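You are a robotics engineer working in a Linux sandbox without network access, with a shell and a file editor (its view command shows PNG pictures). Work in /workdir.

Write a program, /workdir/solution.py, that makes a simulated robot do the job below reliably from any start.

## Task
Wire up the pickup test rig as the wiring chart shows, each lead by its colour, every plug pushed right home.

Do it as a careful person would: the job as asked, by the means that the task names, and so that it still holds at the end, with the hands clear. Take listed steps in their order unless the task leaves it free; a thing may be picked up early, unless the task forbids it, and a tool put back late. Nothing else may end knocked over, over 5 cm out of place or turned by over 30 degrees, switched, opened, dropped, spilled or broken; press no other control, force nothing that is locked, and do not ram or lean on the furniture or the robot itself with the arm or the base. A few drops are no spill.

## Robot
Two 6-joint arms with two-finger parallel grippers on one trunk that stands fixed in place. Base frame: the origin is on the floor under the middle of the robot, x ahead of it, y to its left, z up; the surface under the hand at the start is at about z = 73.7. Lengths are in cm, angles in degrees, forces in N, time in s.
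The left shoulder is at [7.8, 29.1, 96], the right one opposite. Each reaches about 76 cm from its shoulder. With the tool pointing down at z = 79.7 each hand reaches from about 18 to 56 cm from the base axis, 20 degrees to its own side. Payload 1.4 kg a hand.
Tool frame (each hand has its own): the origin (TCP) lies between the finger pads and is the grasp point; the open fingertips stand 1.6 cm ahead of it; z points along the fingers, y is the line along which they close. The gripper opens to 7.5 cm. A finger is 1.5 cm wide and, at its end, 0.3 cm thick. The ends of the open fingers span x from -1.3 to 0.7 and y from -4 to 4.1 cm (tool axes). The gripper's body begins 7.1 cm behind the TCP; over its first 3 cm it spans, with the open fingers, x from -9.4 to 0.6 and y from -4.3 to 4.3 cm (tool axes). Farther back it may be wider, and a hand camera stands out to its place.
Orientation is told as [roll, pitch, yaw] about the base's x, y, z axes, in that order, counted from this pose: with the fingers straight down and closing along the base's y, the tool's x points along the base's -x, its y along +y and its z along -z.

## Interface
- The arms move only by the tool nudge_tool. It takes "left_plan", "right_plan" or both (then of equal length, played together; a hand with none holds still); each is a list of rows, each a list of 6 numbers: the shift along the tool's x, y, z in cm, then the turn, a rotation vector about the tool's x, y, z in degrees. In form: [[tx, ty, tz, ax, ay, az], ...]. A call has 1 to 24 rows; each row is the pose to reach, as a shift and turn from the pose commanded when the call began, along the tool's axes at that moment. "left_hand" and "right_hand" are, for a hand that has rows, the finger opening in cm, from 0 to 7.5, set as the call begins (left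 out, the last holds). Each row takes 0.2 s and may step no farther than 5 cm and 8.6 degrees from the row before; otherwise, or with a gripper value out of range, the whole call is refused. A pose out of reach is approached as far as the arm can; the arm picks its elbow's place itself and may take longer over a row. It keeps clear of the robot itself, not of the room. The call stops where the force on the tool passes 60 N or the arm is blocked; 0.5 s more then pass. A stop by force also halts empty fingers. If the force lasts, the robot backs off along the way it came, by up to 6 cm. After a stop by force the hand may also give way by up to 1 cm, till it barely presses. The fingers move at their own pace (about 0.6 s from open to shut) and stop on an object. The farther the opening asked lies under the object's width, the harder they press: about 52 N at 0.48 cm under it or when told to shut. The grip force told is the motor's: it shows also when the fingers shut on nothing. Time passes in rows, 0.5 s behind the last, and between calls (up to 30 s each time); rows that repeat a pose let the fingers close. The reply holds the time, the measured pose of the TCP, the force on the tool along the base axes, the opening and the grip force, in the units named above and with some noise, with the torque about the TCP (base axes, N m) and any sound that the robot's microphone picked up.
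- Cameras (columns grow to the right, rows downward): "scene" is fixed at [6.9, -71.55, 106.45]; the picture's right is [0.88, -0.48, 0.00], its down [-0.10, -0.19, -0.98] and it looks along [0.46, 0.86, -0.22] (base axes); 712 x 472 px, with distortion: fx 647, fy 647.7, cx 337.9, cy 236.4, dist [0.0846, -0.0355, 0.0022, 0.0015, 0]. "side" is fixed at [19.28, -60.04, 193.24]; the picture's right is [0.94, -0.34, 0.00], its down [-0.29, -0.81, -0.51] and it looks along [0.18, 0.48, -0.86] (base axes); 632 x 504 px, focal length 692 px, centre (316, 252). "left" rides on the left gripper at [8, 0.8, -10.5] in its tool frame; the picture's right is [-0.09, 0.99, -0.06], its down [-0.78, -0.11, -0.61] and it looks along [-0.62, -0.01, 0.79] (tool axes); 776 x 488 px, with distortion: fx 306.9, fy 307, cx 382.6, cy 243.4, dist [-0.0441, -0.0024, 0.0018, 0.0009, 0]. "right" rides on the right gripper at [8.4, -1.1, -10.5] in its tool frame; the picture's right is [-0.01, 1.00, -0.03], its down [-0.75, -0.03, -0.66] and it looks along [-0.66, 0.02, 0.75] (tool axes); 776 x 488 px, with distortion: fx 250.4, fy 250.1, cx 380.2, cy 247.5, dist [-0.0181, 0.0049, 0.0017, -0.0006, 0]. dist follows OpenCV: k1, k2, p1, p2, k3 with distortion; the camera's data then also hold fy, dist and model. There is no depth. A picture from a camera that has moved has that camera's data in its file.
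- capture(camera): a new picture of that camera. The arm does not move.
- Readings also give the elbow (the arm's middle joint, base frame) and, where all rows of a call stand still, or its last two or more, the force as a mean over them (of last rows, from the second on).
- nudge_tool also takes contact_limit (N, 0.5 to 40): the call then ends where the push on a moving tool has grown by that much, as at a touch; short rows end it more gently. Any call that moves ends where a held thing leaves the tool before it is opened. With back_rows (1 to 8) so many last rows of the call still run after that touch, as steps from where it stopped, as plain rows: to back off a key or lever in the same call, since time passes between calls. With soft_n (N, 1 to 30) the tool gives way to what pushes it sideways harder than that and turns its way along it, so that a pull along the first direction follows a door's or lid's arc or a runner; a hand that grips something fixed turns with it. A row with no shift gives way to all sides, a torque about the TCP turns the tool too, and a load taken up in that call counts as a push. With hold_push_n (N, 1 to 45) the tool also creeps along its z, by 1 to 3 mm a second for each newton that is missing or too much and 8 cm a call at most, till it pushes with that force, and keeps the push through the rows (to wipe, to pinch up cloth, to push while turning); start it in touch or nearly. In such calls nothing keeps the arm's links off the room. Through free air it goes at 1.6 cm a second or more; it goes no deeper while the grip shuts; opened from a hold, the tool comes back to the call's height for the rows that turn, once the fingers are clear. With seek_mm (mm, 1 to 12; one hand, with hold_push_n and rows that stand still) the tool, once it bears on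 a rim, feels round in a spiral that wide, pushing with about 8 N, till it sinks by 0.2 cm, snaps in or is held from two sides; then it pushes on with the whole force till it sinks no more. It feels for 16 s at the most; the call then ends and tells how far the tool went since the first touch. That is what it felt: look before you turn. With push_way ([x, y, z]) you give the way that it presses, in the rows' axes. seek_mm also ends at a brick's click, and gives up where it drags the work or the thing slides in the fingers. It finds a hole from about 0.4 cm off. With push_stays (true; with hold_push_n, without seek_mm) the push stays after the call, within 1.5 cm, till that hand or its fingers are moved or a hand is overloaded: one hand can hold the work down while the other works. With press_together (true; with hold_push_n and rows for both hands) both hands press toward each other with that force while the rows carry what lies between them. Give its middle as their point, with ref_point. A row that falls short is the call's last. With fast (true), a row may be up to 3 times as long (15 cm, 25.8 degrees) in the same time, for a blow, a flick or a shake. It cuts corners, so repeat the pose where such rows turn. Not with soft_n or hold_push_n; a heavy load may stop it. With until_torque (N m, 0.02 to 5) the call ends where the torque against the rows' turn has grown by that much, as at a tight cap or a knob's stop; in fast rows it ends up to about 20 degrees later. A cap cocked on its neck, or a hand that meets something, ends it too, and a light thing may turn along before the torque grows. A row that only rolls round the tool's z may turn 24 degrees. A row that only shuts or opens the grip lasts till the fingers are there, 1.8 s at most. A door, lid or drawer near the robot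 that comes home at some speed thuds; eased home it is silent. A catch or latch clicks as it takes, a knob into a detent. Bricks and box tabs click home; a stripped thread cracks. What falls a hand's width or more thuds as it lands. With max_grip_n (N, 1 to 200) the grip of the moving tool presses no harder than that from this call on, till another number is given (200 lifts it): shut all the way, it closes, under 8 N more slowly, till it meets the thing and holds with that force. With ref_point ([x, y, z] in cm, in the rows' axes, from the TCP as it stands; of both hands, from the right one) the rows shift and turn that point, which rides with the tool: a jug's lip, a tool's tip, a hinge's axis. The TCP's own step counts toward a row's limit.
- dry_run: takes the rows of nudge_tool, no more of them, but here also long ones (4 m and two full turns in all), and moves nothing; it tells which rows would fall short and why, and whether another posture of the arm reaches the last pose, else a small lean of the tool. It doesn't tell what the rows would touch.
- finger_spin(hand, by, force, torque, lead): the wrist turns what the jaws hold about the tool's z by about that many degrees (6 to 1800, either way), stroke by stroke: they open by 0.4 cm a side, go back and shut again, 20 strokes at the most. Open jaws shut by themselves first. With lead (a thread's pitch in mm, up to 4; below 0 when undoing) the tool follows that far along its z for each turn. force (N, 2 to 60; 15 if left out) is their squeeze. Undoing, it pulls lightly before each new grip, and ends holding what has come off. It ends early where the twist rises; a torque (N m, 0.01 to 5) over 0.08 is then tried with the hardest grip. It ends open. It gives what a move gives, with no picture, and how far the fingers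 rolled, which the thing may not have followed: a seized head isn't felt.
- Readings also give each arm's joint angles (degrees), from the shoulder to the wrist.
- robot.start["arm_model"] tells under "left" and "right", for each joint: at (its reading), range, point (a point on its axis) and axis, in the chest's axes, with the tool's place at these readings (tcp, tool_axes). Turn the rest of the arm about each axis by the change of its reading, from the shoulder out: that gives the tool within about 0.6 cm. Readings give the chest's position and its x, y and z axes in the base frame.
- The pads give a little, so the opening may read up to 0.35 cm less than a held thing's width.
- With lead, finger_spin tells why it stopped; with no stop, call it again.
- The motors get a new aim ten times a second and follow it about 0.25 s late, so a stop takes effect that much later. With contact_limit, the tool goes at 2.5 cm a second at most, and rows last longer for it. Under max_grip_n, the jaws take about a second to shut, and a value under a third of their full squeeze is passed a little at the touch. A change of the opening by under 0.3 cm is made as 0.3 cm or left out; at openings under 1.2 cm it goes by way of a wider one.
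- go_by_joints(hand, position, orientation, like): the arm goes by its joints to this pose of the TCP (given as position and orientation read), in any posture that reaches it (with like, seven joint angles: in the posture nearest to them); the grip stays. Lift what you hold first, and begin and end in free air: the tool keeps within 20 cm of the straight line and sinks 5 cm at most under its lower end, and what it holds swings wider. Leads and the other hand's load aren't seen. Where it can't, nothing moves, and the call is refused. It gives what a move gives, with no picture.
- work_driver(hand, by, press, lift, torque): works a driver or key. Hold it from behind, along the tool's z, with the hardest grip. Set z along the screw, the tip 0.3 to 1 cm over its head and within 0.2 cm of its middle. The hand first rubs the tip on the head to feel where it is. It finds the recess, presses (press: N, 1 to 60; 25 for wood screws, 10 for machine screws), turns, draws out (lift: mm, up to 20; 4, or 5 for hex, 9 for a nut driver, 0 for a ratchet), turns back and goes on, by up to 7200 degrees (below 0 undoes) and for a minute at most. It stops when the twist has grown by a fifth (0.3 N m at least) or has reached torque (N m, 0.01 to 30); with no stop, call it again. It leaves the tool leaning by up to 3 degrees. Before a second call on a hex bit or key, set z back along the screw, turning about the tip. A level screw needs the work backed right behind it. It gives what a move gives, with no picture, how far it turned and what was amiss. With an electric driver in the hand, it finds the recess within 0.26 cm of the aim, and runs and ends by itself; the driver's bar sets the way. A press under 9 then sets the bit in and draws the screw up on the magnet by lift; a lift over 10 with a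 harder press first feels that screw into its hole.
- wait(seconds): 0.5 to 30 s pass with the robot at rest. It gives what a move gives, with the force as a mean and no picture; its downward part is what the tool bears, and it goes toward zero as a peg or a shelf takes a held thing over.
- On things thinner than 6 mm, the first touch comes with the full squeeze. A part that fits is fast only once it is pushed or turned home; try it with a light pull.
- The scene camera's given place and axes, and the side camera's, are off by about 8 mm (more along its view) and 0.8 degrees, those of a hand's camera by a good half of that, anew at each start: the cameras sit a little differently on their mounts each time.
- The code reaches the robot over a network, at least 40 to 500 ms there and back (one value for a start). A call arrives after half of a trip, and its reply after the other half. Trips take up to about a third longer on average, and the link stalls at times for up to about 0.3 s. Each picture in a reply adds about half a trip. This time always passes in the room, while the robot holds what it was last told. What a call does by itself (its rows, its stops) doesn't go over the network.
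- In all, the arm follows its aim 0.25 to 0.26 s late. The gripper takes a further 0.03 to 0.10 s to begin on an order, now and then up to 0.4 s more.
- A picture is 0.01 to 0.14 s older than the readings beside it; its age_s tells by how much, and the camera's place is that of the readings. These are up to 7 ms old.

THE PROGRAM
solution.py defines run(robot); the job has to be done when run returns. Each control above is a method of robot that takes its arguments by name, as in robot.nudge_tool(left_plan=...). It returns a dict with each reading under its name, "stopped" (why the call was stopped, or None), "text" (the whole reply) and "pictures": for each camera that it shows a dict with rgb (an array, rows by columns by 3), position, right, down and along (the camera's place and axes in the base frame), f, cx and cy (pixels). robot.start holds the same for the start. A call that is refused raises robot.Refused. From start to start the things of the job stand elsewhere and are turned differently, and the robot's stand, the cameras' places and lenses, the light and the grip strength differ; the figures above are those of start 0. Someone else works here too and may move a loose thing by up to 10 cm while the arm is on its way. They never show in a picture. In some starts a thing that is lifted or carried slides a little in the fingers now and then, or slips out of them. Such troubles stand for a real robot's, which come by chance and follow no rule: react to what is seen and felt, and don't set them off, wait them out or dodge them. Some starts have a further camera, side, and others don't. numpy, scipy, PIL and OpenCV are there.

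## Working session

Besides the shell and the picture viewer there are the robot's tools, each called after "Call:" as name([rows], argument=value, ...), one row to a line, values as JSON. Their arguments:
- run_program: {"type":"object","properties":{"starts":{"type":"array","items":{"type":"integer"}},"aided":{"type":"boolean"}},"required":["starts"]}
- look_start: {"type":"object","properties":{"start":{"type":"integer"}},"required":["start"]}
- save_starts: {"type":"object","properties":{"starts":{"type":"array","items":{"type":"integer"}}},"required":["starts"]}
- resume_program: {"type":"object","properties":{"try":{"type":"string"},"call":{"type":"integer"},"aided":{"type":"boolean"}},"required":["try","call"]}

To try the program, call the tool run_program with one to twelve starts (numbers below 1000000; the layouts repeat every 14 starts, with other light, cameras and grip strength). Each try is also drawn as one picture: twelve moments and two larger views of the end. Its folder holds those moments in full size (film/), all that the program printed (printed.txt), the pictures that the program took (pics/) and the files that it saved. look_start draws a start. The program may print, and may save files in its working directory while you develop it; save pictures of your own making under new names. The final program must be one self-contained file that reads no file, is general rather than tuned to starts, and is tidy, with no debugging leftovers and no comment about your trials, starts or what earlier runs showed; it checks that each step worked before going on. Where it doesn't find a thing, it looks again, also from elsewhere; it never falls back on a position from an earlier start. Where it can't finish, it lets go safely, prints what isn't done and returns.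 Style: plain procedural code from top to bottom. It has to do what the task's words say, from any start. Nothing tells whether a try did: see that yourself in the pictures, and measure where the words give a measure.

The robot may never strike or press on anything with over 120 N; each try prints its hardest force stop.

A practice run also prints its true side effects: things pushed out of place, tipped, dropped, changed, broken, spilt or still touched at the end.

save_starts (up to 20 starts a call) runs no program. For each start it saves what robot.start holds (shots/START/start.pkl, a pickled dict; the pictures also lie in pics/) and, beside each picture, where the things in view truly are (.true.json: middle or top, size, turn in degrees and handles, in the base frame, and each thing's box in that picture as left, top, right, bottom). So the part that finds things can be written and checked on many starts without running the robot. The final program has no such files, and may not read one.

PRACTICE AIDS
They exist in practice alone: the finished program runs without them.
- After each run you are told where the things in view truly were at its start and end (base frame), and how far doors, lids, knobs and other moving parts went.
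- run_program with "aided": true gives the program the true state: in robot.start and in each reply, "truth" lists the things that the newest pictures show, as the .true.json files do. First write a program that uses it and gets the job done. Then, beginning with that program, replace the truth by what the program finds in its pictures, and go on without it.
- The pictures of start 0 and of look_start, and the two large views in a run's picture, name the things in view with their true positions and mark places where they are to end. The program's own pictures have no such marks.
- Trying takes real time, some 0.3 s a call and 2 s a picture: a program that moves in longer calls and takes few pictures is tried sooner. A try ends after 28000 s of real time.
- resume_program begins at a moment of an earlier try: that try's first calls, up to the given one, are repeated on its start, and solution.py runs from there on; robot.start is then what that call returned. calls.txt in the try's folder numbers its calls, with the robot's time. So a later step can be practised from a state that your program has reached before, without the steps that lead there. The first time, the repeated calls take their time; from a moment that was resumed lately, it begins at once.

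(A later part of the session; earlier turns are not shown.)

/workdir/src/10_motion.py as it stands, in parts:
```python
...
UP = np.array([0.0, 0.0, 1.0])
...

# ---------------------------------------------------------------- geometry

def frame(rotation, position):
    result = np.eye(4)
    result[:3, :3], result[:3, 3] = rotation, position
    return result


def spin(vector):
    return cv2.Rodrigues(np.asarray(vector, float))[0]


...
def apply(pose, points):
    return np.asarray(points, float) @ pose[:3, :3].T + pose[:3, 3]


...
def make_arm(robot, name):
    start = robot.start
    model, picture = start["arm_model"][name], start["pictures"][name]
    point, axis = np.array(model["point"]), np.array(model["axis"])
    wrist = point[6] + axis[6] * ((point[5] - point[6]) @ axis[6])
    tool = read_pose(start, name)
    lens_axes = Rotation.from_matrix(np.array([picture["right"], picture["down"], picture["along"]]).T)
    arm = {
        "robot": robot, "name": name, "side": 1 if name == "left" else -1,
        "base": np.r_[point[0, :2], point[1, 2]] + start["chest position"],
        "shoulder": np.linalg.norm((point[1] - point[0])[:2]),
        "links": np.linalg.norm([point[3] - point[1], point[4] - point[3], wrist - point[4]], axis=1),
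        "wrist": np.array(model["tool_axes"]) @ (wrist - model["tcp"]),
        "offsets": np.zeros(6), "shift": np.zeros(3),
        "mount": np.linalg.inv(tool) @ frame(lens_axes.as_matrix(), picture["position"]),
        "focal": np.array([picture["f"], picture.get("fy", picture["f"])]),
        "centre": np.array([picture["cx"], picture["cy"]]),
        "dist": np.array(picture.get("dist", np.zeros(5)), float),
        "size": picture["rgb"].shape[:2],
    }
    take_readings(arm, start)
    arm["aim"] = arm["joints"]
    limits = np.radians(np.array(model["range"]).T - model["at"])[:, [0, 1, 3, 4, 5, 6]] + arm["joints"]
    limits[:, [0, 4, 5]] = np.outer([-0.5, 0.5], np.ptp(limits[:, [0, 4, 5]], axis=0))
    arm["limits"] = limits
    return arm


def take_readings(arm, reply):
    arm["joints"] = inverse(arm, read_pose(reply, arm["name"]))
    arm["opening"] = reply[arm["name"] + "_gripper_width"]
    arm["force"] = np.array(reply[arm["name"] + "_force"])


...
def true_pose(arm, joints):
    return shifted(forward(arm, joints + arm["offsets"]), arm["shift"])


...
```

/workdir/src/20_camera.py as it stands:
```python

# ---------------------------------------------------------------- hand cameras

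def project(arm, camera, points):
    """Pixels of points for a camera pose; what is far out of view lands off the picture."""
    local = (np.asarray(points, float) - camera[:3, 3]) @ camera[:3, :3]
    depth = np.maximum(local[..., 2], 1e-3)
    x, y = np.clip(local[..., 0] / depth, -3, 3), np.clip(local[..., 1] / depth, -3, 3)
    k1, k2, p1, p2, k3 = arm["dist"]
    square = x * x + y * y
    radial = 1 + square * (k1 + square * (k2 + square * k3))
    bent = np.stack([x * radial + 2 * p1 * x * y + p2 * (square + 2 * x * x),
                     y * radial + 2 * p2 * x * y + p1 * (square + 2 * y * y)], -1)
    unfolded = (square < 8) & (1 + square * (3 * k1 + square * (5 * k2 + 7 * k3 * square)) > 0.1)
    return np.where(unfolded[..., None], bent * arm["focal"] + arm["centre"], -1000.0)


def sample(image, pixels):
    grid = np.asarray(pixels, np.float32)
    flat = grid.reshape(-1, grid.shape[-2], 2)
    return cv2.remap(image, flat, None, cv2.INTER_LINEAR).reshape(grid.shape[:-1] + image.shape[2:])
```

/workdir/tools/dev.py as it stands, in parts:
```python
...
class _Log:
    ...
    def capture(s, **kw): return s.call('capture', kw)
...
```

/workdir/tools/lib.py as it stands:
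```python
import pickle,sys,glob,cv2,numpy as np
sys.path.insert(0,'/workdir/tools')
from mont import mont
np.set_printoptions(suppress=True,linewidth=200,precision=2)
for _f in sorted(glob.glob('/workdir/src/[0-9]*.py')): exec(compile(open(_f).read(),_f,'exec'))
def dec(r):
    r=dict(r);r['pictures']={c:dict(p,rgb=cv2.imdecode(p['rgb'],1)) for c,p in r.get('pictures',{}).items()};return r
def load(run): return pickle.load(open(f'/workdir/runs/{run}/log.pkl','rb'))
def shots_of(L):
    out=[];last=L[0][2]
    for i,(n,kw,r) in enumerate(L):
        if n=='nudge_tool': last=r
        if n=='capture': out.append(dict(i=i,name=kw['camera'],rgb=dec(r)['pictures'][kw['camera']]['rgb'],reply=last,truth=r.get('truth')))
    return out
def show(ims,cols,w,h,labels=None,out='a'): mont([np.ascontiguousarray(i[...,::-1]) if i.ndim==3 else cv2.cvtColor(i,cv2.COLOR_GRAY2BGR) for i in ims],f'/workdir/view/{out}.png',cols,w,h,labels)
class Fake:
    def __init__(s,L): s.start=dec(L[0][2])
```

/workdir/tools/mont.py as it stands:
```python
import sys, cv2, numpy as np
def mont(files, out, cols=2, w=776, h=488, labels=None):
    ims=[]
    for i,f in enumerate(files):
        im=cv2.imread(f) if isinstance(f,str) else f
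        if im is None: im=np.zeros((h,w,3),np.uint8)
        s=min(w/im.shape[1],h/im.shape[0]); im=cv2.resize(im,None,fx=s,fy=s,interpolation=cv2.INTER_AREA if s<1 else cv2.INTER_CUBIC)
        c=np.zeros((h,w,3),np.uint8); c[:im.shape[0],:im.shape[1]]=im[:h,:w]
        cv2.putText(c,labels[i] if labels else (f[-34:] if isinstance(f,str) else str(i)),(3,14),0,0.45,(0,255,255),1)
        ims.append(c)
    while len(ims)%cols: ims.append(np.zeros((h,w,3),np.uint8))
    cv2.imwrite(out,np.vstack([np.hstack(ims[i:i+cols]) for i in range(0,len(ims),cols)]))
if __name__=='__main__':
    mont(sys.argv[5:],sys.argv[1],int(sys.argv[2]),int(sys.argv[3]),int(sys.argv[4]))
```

```bash
cd /workdir && python3 - <<'EOF'
exec(open('/workdir/tools/lib.py').read())
ims=[];lab=[]
for s,ks in ((2,(4,9,16)),(7,(4,9,22)),(9,(4,9,21)),(10,(4,9,16))):
    S=shots_of(load(f'014_start{s}'))
    for k in ks: ims.append(S[k]['rgb'][::-1,::-1][100:420]);lab.append(f'{s} {k}')
show(ims,3,660,272,lab)
EOF
```

```text
(no output)
```

View /workdir/view/a.png

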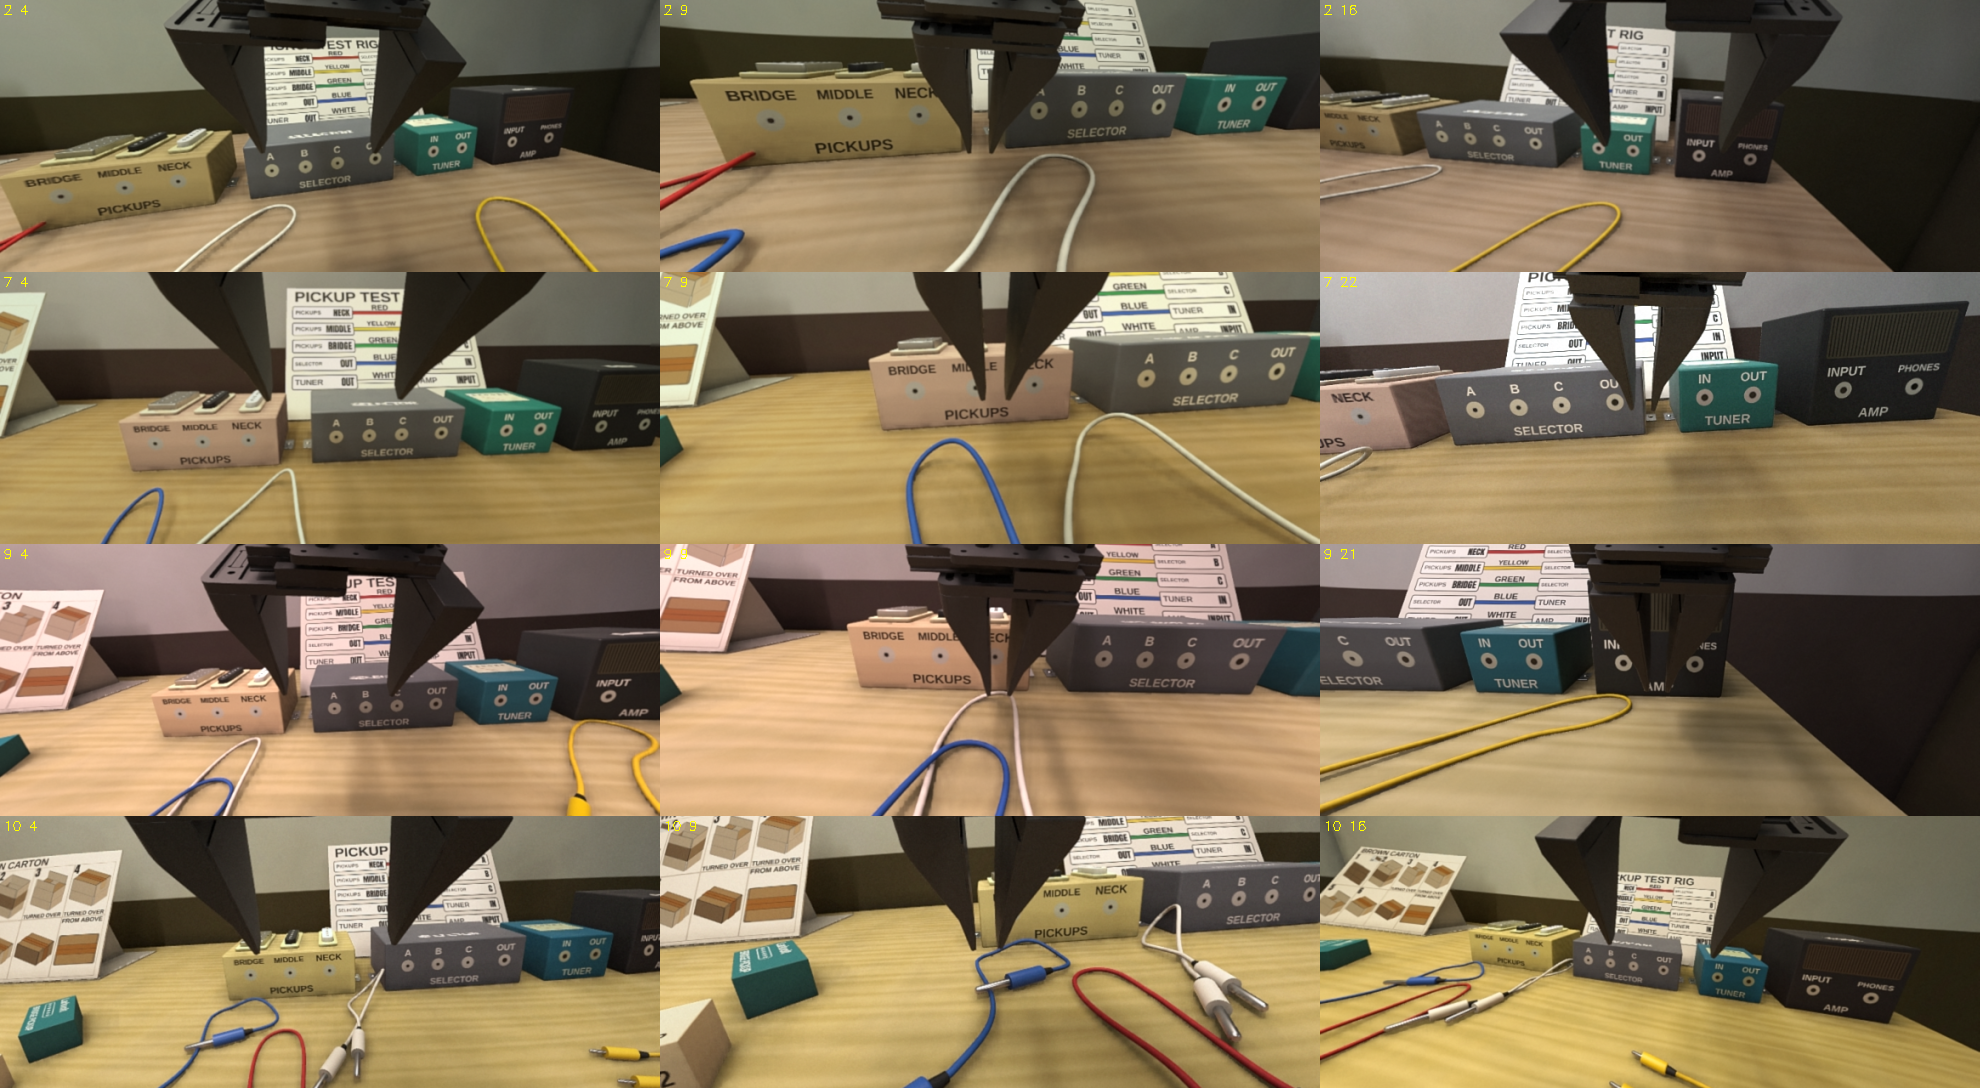

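```bash
cd /workdir && cat >> src/20_camera.py <<'EOF'

def finger_corners(side, opening):
    inner = side * opening / 2
    return np.array([[x, inner + side * y, z] for x, y, z in FINGER])


def unblocked(arm, opening, margin=3):
    """Mask of the pixels that the hand's own gripper leaves free."""
    blocked = np.zeros(arm["size"], np.uint8)
    body = [[x, y, z] for x in (-9.4, 0.6) for y in (-5.2, 5.2) for z in (-6.3, -12)]
    for corners in (finger_corners(1, opening), finger_corners(-1, opening), np.array(body)):
        pixels = project(arm, arm["mount"], np.linspace(corners[:, None], corners[None], 5).reshape(-1, 3))
        pixels = pixels[pixels[:, 0] > -1000]
        cv2.fillConvexPoly(blocked, cv2.convexHull(pixels.round().astype(np.int32)), 1)
    return 1 - cv2.dilate(blocked, np.ones((2 * margin + 1, 2 * margin + 1))).astype(np.float32)


def look(arm):
    rgb = arm["robot"].capture(camera=arm["name"])["pictures"][arm["name"]]["rgb"]
    return {"arm": arm, "rgb": np.asarray(rgb), "joints": arm["joints"], "opening": arm["opening"]}


def camera_of(view):
    return true_pose(view["arm"], view["joints"]) @ view["arm"]["mount"]


def find_fingertip(arm, brightness, y):
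    """Pixel of the end of the finger at tool y: the far end of a dark wedge."""
    across, along = np.meshgrid(np.arange(-2, 2, 0.015), np.arange(-1.5, 5, 0.025))
    pixels = project(arm, arm["mount"], np.stack([np.full_like(along, FINGERTIP[0]), y + across, along], -1))
    patch = sample(brightness, pixels)
    dark = np.percentile(patch, 4)
    level = dark + 0.35 * (np.percentile(patch, 60) - dark)
    for _ in range(2):
        parts = cv2.connectedComponents((patch <= level).astype(np.uint8))[1]
        rows, columns = np.nonzero(parts == 1 + np.argmax(np.bincount(parts[0], minlength=2)[1:]))
        row, column = rows.max(), round(columns[rows >= rows.max() - 3].mean())
        level = (dark + np.median(patch[row:row + 20, max(column - 15, 0):column + 15])) / 2
    return pixels[row, column]


def fingertip_error(arm):
    x, y, z = FINGERTIP
    half = arm["tips_opening"] / 2 + y
    return (project(arm, arm["mount"], [[x, half, z], [x, -half, z]]) - arm["tips"]).ravel()


def set_mount(arm, change):
    given = arm["given_mount"]
    arm["mount"] = frame(spin(change[3:]) @ given[:3, :3], given[:3, 3] + change[:3])


def calibrate_mount(arm, views):
    """Correct the camera's place on the hand by where it sees the open fingertips."""
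    brightness = np.max([view["rgb"].mean(2, dtype=np.float32) for view in views], 0)
    arm["tips_opening"] = views[0]["opening"]
    arm["tips"] = np.array([find_fingertip(arm, brightness, side * arm["tips_opening"] / 2) for side in (1, -1)])

    def errors(change):
        set_mount(arm, change * MOUNT_SPREAD)
        return np.r_[fingertip_error(arm) / 0.2, change]

    fit = least_squares(errors, np.zeros(6))
    arm["fit"] = np.r_[fit.x, np.zeros(9)]
    return np.abs(errors(fit.x)).max() < 4.5

EOF
python3 - <<'EOF'
p='/workdir/src/10_motion.py';s=open(p).read()
s=s.replace('''

# ---------------------------------------------------------------- geometry''','''FINGERTIP = (0.5, 0.17, 1.6)
FINGER = [(0.5, 0, 1.6), (0.5, 0.3, 1.6), (-0.5, 0, 1.6), (0.6, 0, -6.5), (0.6, 2.9, -5), (0.6, 2.6, -6.5),
          (-8, 0, -6), (-8, 2.6, -6)]
MOUNT_SPREAD = np.array([0.5, 0.5, 0.5, 0.008, 0.008, 0.008])
ARM_SPREAD = np.r_[np.radians([1, 1, 1, 3, 3, 3]), 0.6, 0.6, 0.6]

SOCKETS = ["BRIDGE", "MIDDLE", "NECK", "A", "B", "C", "selector OUT", "IN", "tuner OUT", "INPUT", "PHONES"]
SOCKET_GAPS = np.array([6.2, 6.2, 12.1, 4.75, 4.75, 6.0, 10.1, 5.5, 10.4, 8.0])
SOCKET_BOX = np.array([0, 0, 0, 1, 1, 1, 1, 2, 2, 3, 3])


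# ---------------------------------------------------------------- geometry''',1)
s=s.replace('''    take_readings(arm, start)
''','''    arm["given_mount"] = arm["mount"]
    take_readings(arm, start)
''',1)
open(p,'w').write(s)
EOF
cat > src/30_rig.py <<'EOF'

# ---------------------------------------------------------------- the rig
# The rig's frame lies in the row of sockets: x into the boxes, y to the left, z up.

def socket_places(gaps):
    along = -np.r_[0, np.cumsum(gaps)]
    return np.outer(along - along[SOCKETS.index("C")], [0, 1, 0])


def face_grid(ys, zs):
    y, z = np.meshgrid(ys, zs)
    return np.stack([np.zeros_like(y), y, z], -1)


def hole_scores(grey, step):
    """How much each place of a straightened picture looks like a dark hole in an even, light ring."""
    grey = cv2.GaussianBlur(grey, (0, 0), 0.08 / step)
    angles = np.arange(12) * np.pi / 6
    ring = np.array([np.roll(grey, (round(0.65 / step * np.sin(a)), round(0.65 / step * np.cos(a))), (0, 1))
                     for a in angles])
    return (ring.min(0) - grey - 0.3 * np.ptp(ring, axis=0)) / (ring.mean(0) + 20)


def hole_centre(view, camera, place):
    """Pixel of the middle of the dark hole near a place on the rig's face."""
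    grey = view["rgb"].mean(2, dtype=np.float32)
    grid = face_grid(np.linspace(-0.7, 0.7, 29), np.linspace(-0.7, 0.7, 29))
    radius = np.linalg.norm(grid, axis=-1)
    for _ in range(4):
        patch = sample(grey, project(view["arm"], camera, grid + place))
        ring = np.median(patch[(radius > 0.55) & (radius < 0.7)])
        weight = np.maximum(0.7 * ring + 0.3 * patch[radius < 0.3].min() - patch, 1e-6) * (radius < 0.6)
        place = place + (grid * weight[..., None]).sum((0, 1)) / weight.sum()
    return project(view["arm"], camera, place)


def find_sockets(view, rig, slack):
    """Match the row of sockets in a picture, up to slack cm from where the rig is believed to be."""
    arm, step = view["arm"], 0.1
    camera = np.linalg.inv(rig["pose"]) @ camera_of(view)
    ys = np.arange(-55, 55, step) + camera[1, 3]
    zs = np.arange(-min(slack, 10) - 1, min(slack, 10) + 1, step)
    grid = face_grid(ys, zs)
    pixels = project(arm, camera, grid)
    sight = grid - camera[:3, 3]
    usable = (sample(unblocked(arm, view["opening"]), pixels) > 0.99)
    usable &= arm["focal"][0] * sight[..., 0] / (sight ** 2).sum(-1) > 2.5
    scores = hole_scores(sample(view["rgb"].mean(2, dtype=np.float32), pixels), step)
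    scores *= cv2.erode(usable.astype(np.uint8), np.ones((13, 13)), borderValue=0)
    rows, columns = np.nonzero((scores == cv2.dilate(scores, np.ones((11, 11)))) & (scores > 0.06))
    best = np.argsort(-scores[rows, columns])[:25]
    holes = grid[rows[best], columns[best]]
    weights = np.minimum(scores[rows[best], columns[best]], 0.2)
    along = rig["sockets"][:, 1] - camera[1, 3]
    first, second = np.triu_indices(len(along), 1)
    warped = along / (1 + np.linspace(-0.009, 0.009, 19)[:, None] * along)
    shares = (warped[:, None] - warped[:, first, None]) / (warped[:, second] - warped[:, first])[..., None]
    spans = (warped[:, first] - warped[:, second]).ravel()
    shares = shares.reshape(-1, len(along))
    starts = np.tile(rig["sockets"][first, 1], len(warped))
    top, match = 0.0, {}
    for a in holes:
        for b in holes:
            if a[1] - b[1] < 3 or abs(a[2] - b[2]) > 0.25 * (a[1] - b[1]):
                continue
            fits = (np.abs(np.log(spans / (a[1] - b[1]))) < 0.15 + 0.01 * slack) & (np.abs(starts - a[1]) < slack)
            if not fits.any():
                continue
            guesses = a + shares[fits, :, None] * (b - a)
            misses = (((guesses[:, :, None] - holes) / [1, 0.6, 0.3]) ** 2).sum(-1)
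            gains = weights * np.maximum(1 - misses, 0)
            totals = gains.max(2).sum(1)
            if totals.max() > top:
                top, gain = totals.max(), gains[totals.argmax()]
                match = {index: holes[row.argmax()] for index, row in enumerate(gain) if row.any()}
    view["holes"] = {index: hole_centre(view, camera, place) for index, place in match.items() if len(match) > 2}
    return len(view["holes"])


def hole_errors(view, rig, camera):
    places = apply(rig["pose"], rig["sockets"][list(view["holes"])])
    return (project(view["arm"], camera, places) - list(view["holes"].values())).ravel()


def nudged(camera, change):
    return frame(spin(change[3:]) @ camera[:3, :3], camera[:3, 3] + change[:3])


def calibrate(rig, views):
    """Fit the rig's place and the errors of the arms and their cameras to all sockets seen so far."""
    views = [view for view in views if view["holes"]]
    arms = list({view["arm"]["name"]: view["arm"] for view in views}.values())
    whitening = []
    for view in views:
        camera = camera_of(view)
        play = np.array([hole_errors(view, rig, nudged(camera, change)) for change in np.diag(CAMERA_PLAY)])
        play -= hole_errors(view, rig, camera)
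        whitening.append(np.linalg.inv(np.linalg.cholesky(play.T @ play + 0.25 ** 2 * np.eye(play.shape[1]))))

    def errors(values):
        rig["fit"] = values[:15]
        rig["pose"] = frame(spin(UP * values[3] / 50), values[:3])
        rig["sockets"] = socket_places(SOCKET_GAPS * (1 + 0.02 * values[4]) + 0.15 * values[5:15])
        for arm, fit in zip(arms, values[15:].reshape(-1, 15)):
            arm["fit"] = fit
            set_mount(arm, fit[:6] * MOUNT_SPREAD)
            arm["offsets"], arm["shift"] = np.split(fit[6:] * ARM_SPREAD, [6])
        seen = np.concatenate([white @ hole_errors(view, rig, camera_of(view)) for view, white in zip(views, whitening)])
        tips = [fingertip_error(arm) / 0.2 for arm in arms]
        return np.concatenate([seen / (1 + (seen / 3) ** 2) ** 0.25, *tips, values[4:]])

    fit = least_squares(errors, np.concatenate([rig["fit"], *[arm["fit"] for arm in arms]]), ftol=1e-4, max_nfev=30)
    errors(fit.x)
    for view, white in zip(views, whitening):
        view["misfit"] = np.sqrt(np.mean((white @ hole_errors(view, rig, camera_of(view))) ** 2))

EOF
sed -i 's/^ARM_SPREAD.*/&\nCAMERA_PLAY = np.array([0.1, 0.1, 0.1, 0.003, 0.003, 0.003])/' src/10_motion.py
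cat > /tmp/rig.py <<'EOF'
exec(open('/workdir/tools/lib.py').read())
import time
for s in map(int,sys.argv[1:]):
    t0=time.time();L=load(f'014_start{s}');S=shots_of(L);A={};V=[]
    for k,n in enumerate(('left','right')):
        a=A[n]=make_arm(Fake(L),n);a['robot']=None
        for v in S[12*k:12*k+12]:
            take_readings(a,v['reply']);V.append(dict(arm=a,rgb=v['rgb'],joints=a['joints'],opening=a['opening'],truth=v['truth']))
        assert calibrate_mount(a,V[-12:-7])
    rig=dict(pose=frame(np.eye(3),[55,0,78]),sockets=socket_places(SOCKET_GAPS),fit=np.r_[55,0,78,np.zeros(12)])
    done=[]
    for idx,slack in (((4,),30),((16,),10),((8,9,10,11,20,21,22,23),4),((2,3,14,15,6,18),2)):
        for i in idx: find_sockets(V[i],rig,slack);done.append(V[i])
        calibrate(rig,done)
    print(s,rig['fit'][:3],'yaw %.1f'%np.degrees(rig['fit'][3]/50),-np.diff(rig['sockets'][:,1]),'bench',np.median([t['centre'][2]-t['size'][0]/2 for t in L[0][2]['truth'] if 'plug' in t['name']]).round(2),'%.0fs'%(time.time()-t0))
    print('   ',' '.join('%d:%.1f'%(len(v['holes']),v.get('misfit',0)) for v in done))
    for a in A.values(): print('   ',np.degrees(a['offsets']).round(1),a['shift'],end='')
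    print();pickle.dump((rig,A,V),open(f'/tmp/cal{s}.pkl','wb'))
EOF
OMP_NUM_THREADS=1 python3 /tmp/rig.py 0 1 2 3 4 5 > /tmp/o1 & OMP_NUM_THREADS=1 python3 /tmp/rig.py 6 7 8 9 10 11 > /tmp/o2; wait; cat /tmp/o1 /tmp/o2
```

```text
0 [54.38  4.34 76.94] yaw 4.6 [ 5.96  5.95 11.91  4.67  4.67  5.86  9.93  5.37 10.24  7.95] bench 73.68 3s
    11:0.4 9:0.2 0:0.0 7:0.5 8:0.3 5:0.3 0:0.0 6:0.2 8:0.2 5:0.4 3:45.5 4:1.1 5:0.2 4:0.3 0:0.0 3:0.5
    [-0.7  0.8  0.6 -3.1 -0.7 -0.5] [-0.48 -0.35  0.27]    [-0.7  0.3  1.1  0.8  0.  -4.2] [ 0.48  0.35 -0.27]
1 [48.69  1.26 78.13] yaw -3.8 [ 5.98  5.98 11.95  4.68  4.68  5.88  9.96  5.37 10.26  7.95] bench 74.65 3s
    8:0.2 9:0.2 4:0.4 5:0.2 6:0.3 5:0.3 0:0.0 6:0.2 8:0.2 5:0.3 0:0.0 4:0.5 5:0.3 4:0.3 0:0.0 0:0.0
    [ 0.2  0.5  0.5 -1.   1.6 -2.4] [-0.02  0.2  -0.05]    [-0.2  0.5  1.  -0.5 -0.1  1.5] [ 0.02 -0.2   0.05]
2 [46.71 12.8  78.33] yaw 4.8 [ 5.98  5.97 11.94  4.68  4.67  5.87  9.95  5.37 10.24  7.96] bench 74.45 3s
    9:0.2 8:0.3 3:0.7 7:0.2 7:0.2 5:0.2 0:0.0 5:0.2 6:0.2 3:0.5 3:16.7 5:0.5 6:0.3 4:0.4 0:0.0 0:0.0
    [-0.2  0.5  0.7  3.1 -2.   0.9] [ 0.02 -0.14  0.01]    [ 0.3  0.2  0.8  2.1 -1.6 -2.1] [-0.02  0.14 -0.01]
3 [49.36  3.92 76.89] yaw 2.2 [ 5.99  5.99 11.96  4.68  4.68  5.87  9.95  5.37 10.23  7.94] bench 73.25 3s
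    10:0.2 10:0.2 3:0.4 5:0.2 7:0.1 6:0.1 3:0.4 6:0.2 8:0.2 7:0.2 0:0.0 3:0.5 5:0.3 5:0.4 0:0.0 0:0.0
    [-0.8  0.1  0.6 -0.9 -1.1  5.1] [-0.31 -0.34 -0.19]    [-0.1  0.5  1.   0.3  0.7 -1.1] [0.31 0.34 0.19]
4 [45.1  -0.96 77.18] yaw -4.4 [ 5.98  5.97 11.93  4.67  4.68  5.86  9.95  5.37 10.23  7.95] bench 73.95 4s
    8:0.2 10:0.2 4:0.3 3:0.1 6:0.3 5:0.1 5:0.3 6:0.2 7:0.3 7:0.3 3:0.5 5:0.3 5:0.2 6:0.3 0:0.0 0:0.0
    [ 0.1  0.9  0.9  0.9 -2.9  0.2] [ 0.3  -0.2  -0.08]    [ 0.8  0.6  1.1 -3.3 -1.3 -2.5] [-0.3   0.2   0.08]
5 [50.81 -7.79 78.13] yaw -5.4 [ 5.97  5.97 11.93  4.67  4.67  5.86  9.93  5.35 10.22  7.93] bench 74.88 3s
    8:0.2 10:0.2 0:0.0 4:0.1 7:0.3 3:0.2 3:0.3 6:0.2 6:0.3 5:0.4 0:0.0 4:0.3 7:0.2 5:0.4 3:0.4 0:0.0
    [-0.3  0.7  0.8 -0.8  0.4  0.7] [-0.33 -0.    0.05]    [-0.6  0.7  1.1  1.  -1.3 -0.5] [ 0.33  0.   -0.05]
6 [44.13  7.46 78.39] yaw -0.8 [ 5.97  5.96 11.93  4.67  4.68  5.88  9.96  5.38 10.26  7.96] bench 74.97 3s
    9:0.2 8:0.2 3:11.4 6:0.3 6:0.2 4:0.3 0:0.0 0:0.0 6:0.3 5:0.3 0:0.0 5:0.5 5:0.2 4:0.3 0:0.0 0:0.0
    [0.4 1.3 0.7 1.7 1.2 1.6] [ 0.24 -0.05  0.12]    [ 0.3  0.1  1.5 -0.6 -0.1 -1.9] [-0.24  0.05 -0.12]
7 [49.45  1.52 76.72] yaw -2.5 [ 5.98  5.98 11.95  4.68  4.68  5.87  9.96  5.38 10.25  7.95] bench 73.25 3s
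    9:0.1 9:0.3 0:0.0 5:0.2 9:0.2 6:0.2 4:0.3 5:0.2 8:0.3 5:0.4 0:0.0 3:0.4 5:0.2 4:0.3 0:0.0 3:0.7
    [-0.5  0.2  0.5 -3.7 -0.5  3.9] [-0.1   0.07 -0.08]    [ 0.2  0.3  0.8 -3.2  0.7  6.2] [ 0.1  -0.07  0.08]
8 [48.31  8.7  78.42] yaw -6.4 [ 5.99  5.98 11.96  4.68  4.69  5.89  9.97  5.39 10.28  7.97] bench 74.75 3s
    9:0.2 7:0.3 5:0.2 6:0.3 7:0.2 3:0.2 0:0.0 3:0.5 4:0.3 4:0.2 5:0.2 7:0.2 7:0.4 4:0.4 3:0.6 0:0.0
    [-1.5  0.5  0.6 -4.1 -1.4 -0.1] [-0.74 -0.24  0.46]    [-0.7 -0.1  0.8  3.4  2.6  3.9] [ 0.74  0.24 -0.46]
9 [45.99  7.9  77.16] yaw 0.6 [ 5.98  5.98 11.96  4.69  4.7   5.89  9.98  5.39 10.26  7.97] bench 73.35 3s
    9:0.2 8:0.2 3:12.3 6:0.4 7:0.2 5:0.3 3:0.3 4:0.3 6:0.2 5:0.2 0:0.0 4:0.4 5:0.2 0:0.0 0:0.0 0:0.0
    [ 0.5  0.8  1.   5.  -1.9 -2.5] [ 0.38 -0.05  0.12]    [ 0.7  0.4  0.5  2.4 -0.3  1.6] [-0.38  0.05 -0.12]
10 [ 54.11 -10.04  76.98] yaw -4.7 [ 5.99  5.98 11.96  4.68  4.68  5.88  9.95  5.37 10.24  7.94] bench 73.38 3s
    9:0.1 10:0.2 0:0.0 6:0.3 7:0.3 4:0.2 4:0.2 6:0.2 8:0.2 5:0.4 0:0.0 5:0.2 6:0.2 5:0.4 3:0.5 0:0.0
    [-1.   0.1  0.5 -3.  -1.4  1.4] [-0.33 -0.01  0.12]    [ 0.   0.2  0.8 -0.9  0.7  3. ] [ 0.33  0.01 -0.12]
11 [48.86  7.5  78.69] yaw 1.8 [ 5.98  5.98 11.95  4.67  4.68  5.87  9.94  5.37 10.24  7.95] bench 74.97 3s
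    9:0.3 8:0.2 3:0.5 7:0.2 7:0.3 5:0.2 3:0.4 3:0.4 6:0.2 3:0.3 0:0.0 5:0.6 6:0.3 4:0.4 0:0.0 0:0.0
    [ 0.8  0.3  0.8  2.2  1.8 -1.1] [ 0.49  0.21 -0.31]    [ 0.6  0.4  1.1 -1.7  0.1  3.3] [-0.49 -0.21  0.31]
```

```bash
cd /workdir && python3 - <<'EOF'
import re
p='/workdir/src/10_motion.py';s=open(p).read()
s=s.replace('[6.2, 6.2, 12.1, 4.75, 4.75, 6.0, 10.1, 5.5, 10.4, 8.0]','[6.0, 6.0, 12.0, 4.7, 4.7, 5.9, 10.0, 5.4, 10.3, 8.0]')
s=s.replace('CAMERA_PLAY =','ARM_SAG = np.r_[np.radians([0, 0.45, 0.8, 0, 0, 0]), 0.2, 0, 0.65]\nCAMERA_PLAY =')
s=s.replace('SOCKET_BOX = np.array([0, 0, 0, 1, 1, 1, 1, 2, 2, 3, 3])','SOCKET_HEIGHT = 4.2')
open(p,'w').write(s)
p='/workdir/src/30_rig.py';s=open(p).read()
s=s.replace('np.split(fit[6:] * ARM_SPREAD, [6])','np.split(ARM_SAG + fit[6:] * ARM_SPREAD, [6])').replace('len(match) > 2','len(match) > 3').replace('0.02 * values[4]) + 0.15 *','0.01 * values[4]) + 0.05 *')
open(p,'w').write(s)
EOF
OMP_NUM_THREADS=1 python3 /tmp/rig.py 0 1 2 3 4 5 > /tmp/o1 & OMP_NUM_THREADS=1 python3 /tmp/rig.py 6 7 8 9 10 11 > /tmp/o2; wait; cat /tmp/o1 /tmp/o2 | grep yaw | cut -c1-60,88-; cp /tmp/rig.py tools/rigtest.py
python3 - <<'EOF'
exec(open('/workdir/tools/lib.py').read())
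ims=[];lab=[]
for s,k in ((10,13),(10,2),(7,0),(8,1),(9,0),(6,13)):
    rig,A,V=pickle.load(open(f'/tmp/cal{s}.pkl','rb'));v=V[k];C=camera_of(v);st=.1
    y,x=np.meshgrid(C[1,3]+30-np.arange(600)*st,55-np.arange(430)*st)
    px=project(v['arm'],C,np.stack([x,y,0*x+rig['pose'][2,3]-4.2+.55],-1))
    im=sample(v['rgb'],px);m=sample(unblocked(v['arm'],v['opening']),px)>.99
    im[~m]=im[~m]//2+np.uint8([0,0,80]);ims.append(im);lab.append(f'{s} {k}')
show(ims,3,600,430,lab)
EOF
```

```text
0 [54.54  4.4  77.66] yaw 4.8 [ 5.97  5.97 11.93  4.67  4.68.96] bench 73.68 3s
1 [48.83  1.28 78.72] yaw -3.8 [ 5.97  5.97 11.94  4.68  4.67.96] bench 74.65 3s
2 [46.9  12.79 78.99] yaw 4.9 [ 5.98  5.98 11.95  4.68  4.68.96] bench 74.45 3s
3 [49.48  3.95 77.47] yaw 2.3 [ 5.97  5.97 11.94  4.68  4.68.95] bench 73.25 3s
4 [45.34 -0.96 77.82] yaw -4.5 [ 5.97  5.97 11.93  4.68  4.67.95] bench 73.95 3s
5 [50.95 -7.73 78.68] yaw -5.3 [ 5.95  5.95 11.91  4.66  4.67.94] bench 74.88 2s
6 [44.3   7.45 79.02] yaw -0.7 [ 5.97  5.97 11.94  4.67  4.67.96] bench 74.97 3s
7 [49.62  1.56 77.31] yaw -2.4 [ 5.97  5.98 11.94  4.68  4.67.96] bench 73.25 3s
8 [48.46  8.73 78.93] yaw -6.3 [ 5.98  5.97 11.95  4.68  4.67.97] bench 74.75 3s
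9 [46.11  7.94 77.76] yaw 0.6 [ 5.98  5.98 11.96  4.68  4.69.97] bench 73.35 3s
10 [54.28 -9.99 77.57] yaw -4.6 [ 5.98  5.97 11.94  4.68  4. 7.96] bench 73.38 3s
11 [48.92  7.41 79.38] yaw 1.8 [ 5.95  5.95 11.9   4.66  4.67.93] bench 74.97 2s
```

View /workdir/view/a.png

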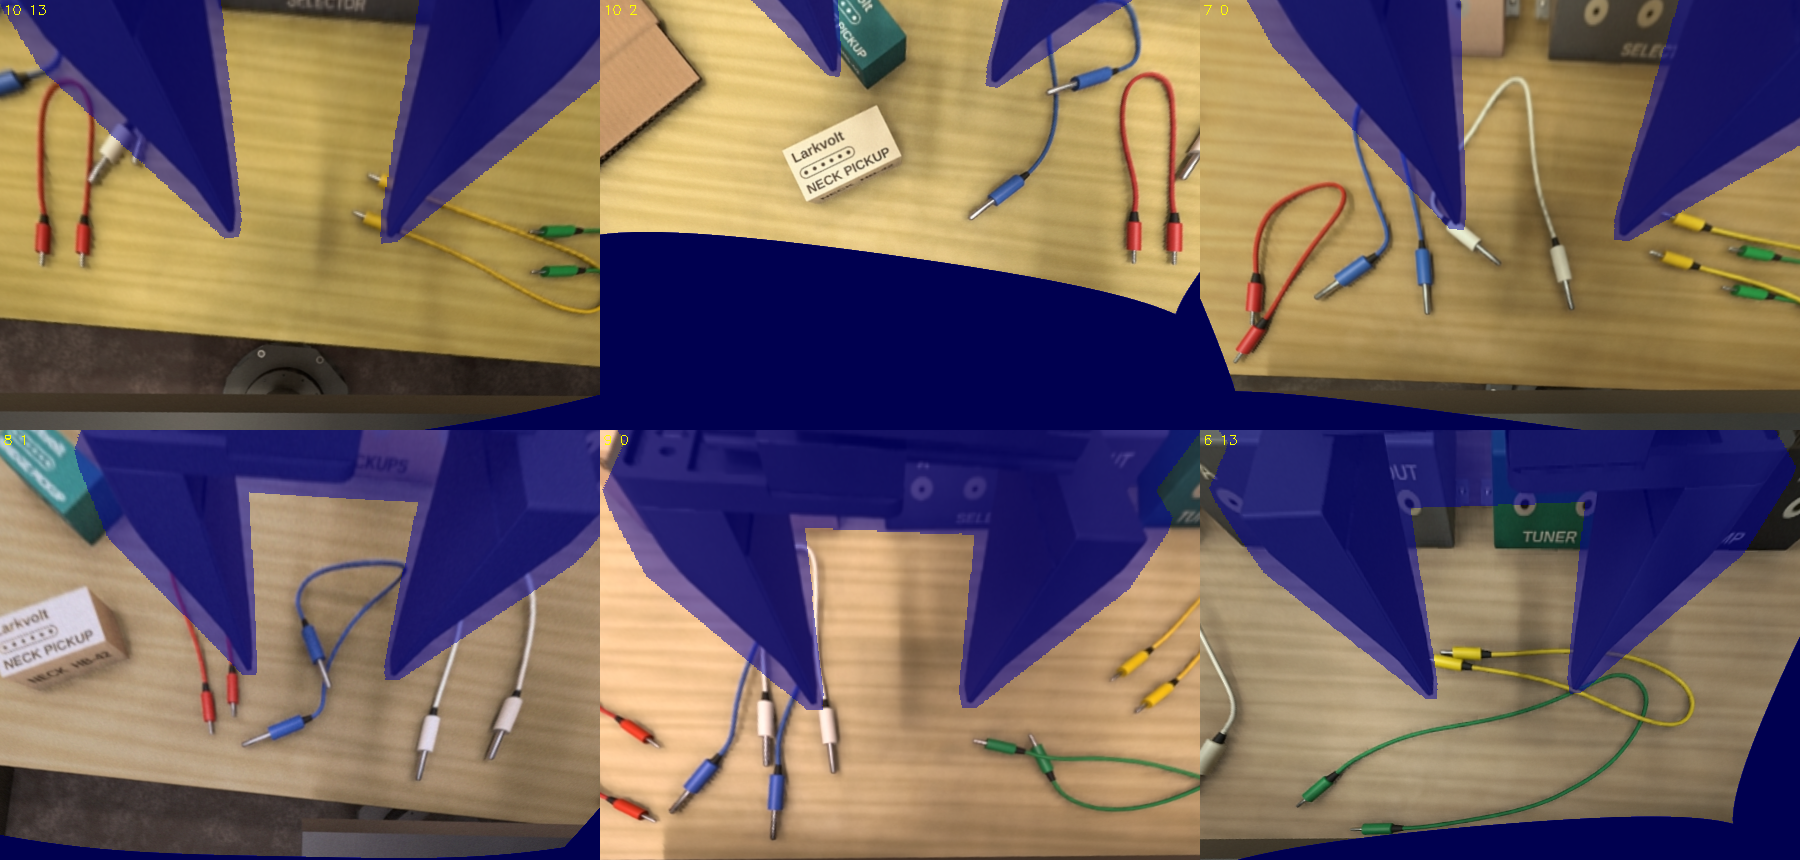

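```bash
cd /workdir && cat > /tmp/col.py <<'EOF'
exec(open('/workdir/tools/lib.py').read())
D=[]
for s in range(12):
    rig,A,V=pickle.load(open(f'/tmp/cal{s}.pkl','rb'));zb=rig['pose'][2,3]-4.2
    for k in (0,1,2,3,5,6,7,12,13,14,15,17,18,19):
        v=V[k];C=camera_of(v);free=unblocked(v['arm'],v['opening'])
        for t in v['truth']:
            if 'plug' not in t['name']: continue
            c=t['name'].split()[0];big=c in('blue','white');st=.05
            y,x=np.meshgrid(t['centre'][1]+(60-np.arange(121))*st,t['centre'][0]+(60-np.arange(121))*st)
            px=project(v['arm'],C,np.stack([x,y,0*x+zb+.6],-1))
            if sample(free,px).mean()<.97 or np.linalg.norm(np.array(t['centre'][:2])-C[:2,3])>28: continue
            im=sample(v['rgb'],px).astype(np.float32);B=np.median(im.reshape(-1,3),0)
            l=np.log(im+8)-np.log(B+8);r,g,b=l.transpose(2,0,1)
            f=dict(red=r-g,green=g-r,blue=b-r,yellow=(r+g)/2-b,white=b)[c]
            f=cv2.erode(cv2.blur(f,(5,5)),cv2.getStructuringElement(2,(13,13)));f[:35]=f[-35:]=-9;f[:,:35]=f[:,-35:]=-9
            i,j=np.unravel_index(f.argmax(),f.shape);P=im[i-6:i+7,j-6:j+7].reshape(-1,3)
            D.append((s,k,c,np.median(P,0),B,np.percentile(im.max(2),.7),np.std(l-l.mean(2,keepdims=True),(0,1)),1.48*np.median(np.abs((r+g)/2-b))))
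pickle.dump(D,open('/tmp/col.pkl','wb'))
def ch(p): p=np.log(p+8);return np.array([p[0]-p[1],(p[0]+p[1])/2-p[2],p.mean()])
cs=dict(red=(255,0,0),green=(0,160,0),blue=(0,0,255),yellow=(220,180,0),white=(0,0,0))
ims=[np.full((600,600,3),255,np.uint8) for _ in range(3)]
for im in ims:
    for g in np.arange(-2,2.1,.5): cv2.line(im,(int(300+g*150),0),(int(300+g*150),600),(220,)*3 if g else (120,)*3);cv2.line(im,(0,int(300+g*150)),(600,int(300+g*150)),(220,)*3 if g else (120,)*3)
def pt(im,u,c): cv2.circle(im,(int(300+u[0]*150),int(300-u[1]*150)),2,c,-1)
for s,k,c,P,B,d,_,n in D:
    pt(ims[0],ch(P),cs[c]);pt(ims[0],ch(B),(200,0,200));pt(ims[1],ch(P)-ch(B),cs[c]);pt(ims[2],(ch(P)-ch(B))[::-1],cs[c])
print(len(D),np.percentile([d[5]/d[4].max() for d in D],[5,50,95,100]),np.percentile([d[7] for d in D],[50,95,100]))
print(sorted([(round(float((ch(d[3])-ch(d[4]))[1]),2),d[0],d[1]) for d in D if d[2]=='yellow'])[:8])
for d in sorted([d for d in D if d[2]=='white'],key=lambda d:d[3][2]/d[4][2])[:5]: print(d[:5])
show(ims,3,600,600,['abs r-g / y-b','rel','rel lum / y-b'])
EOF
python3 /tmp/col.py
```

```text
395 [0.15 0.26 0.48 0.66] [0.04 0.15 0.43]
[(0.46, 7, 12), (0.49, 7, 12), (0.52, 5, 12), (0.59, 9, 19), (0.63, 5, 18), (0.63, 11, 12), (0.66, 7, 14), (0.68, 11, 12)]
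(0, 0, 'white', array([155., 150., 133.], dtype=float32), array([117.,  94.,  82.], dtype=float32))
(0, 6, 'white', array([205., 198., 175.], dtype=float32), array([144., 118., 101.], dtype=float32))
(0, 6, 'white', array([178., 172., 152.], dtype=float32), array([123., 100.,  87.], dtype=float32))
(0, 7, 'white', array([177., 169., 147.], dtype=float32), array([122.,  96.,  83.], dtype=float32))
(6, 0, 'white', array([219., 206., 183.], dtype=float32), array([155., 129., 102.], dtype=float32))
```

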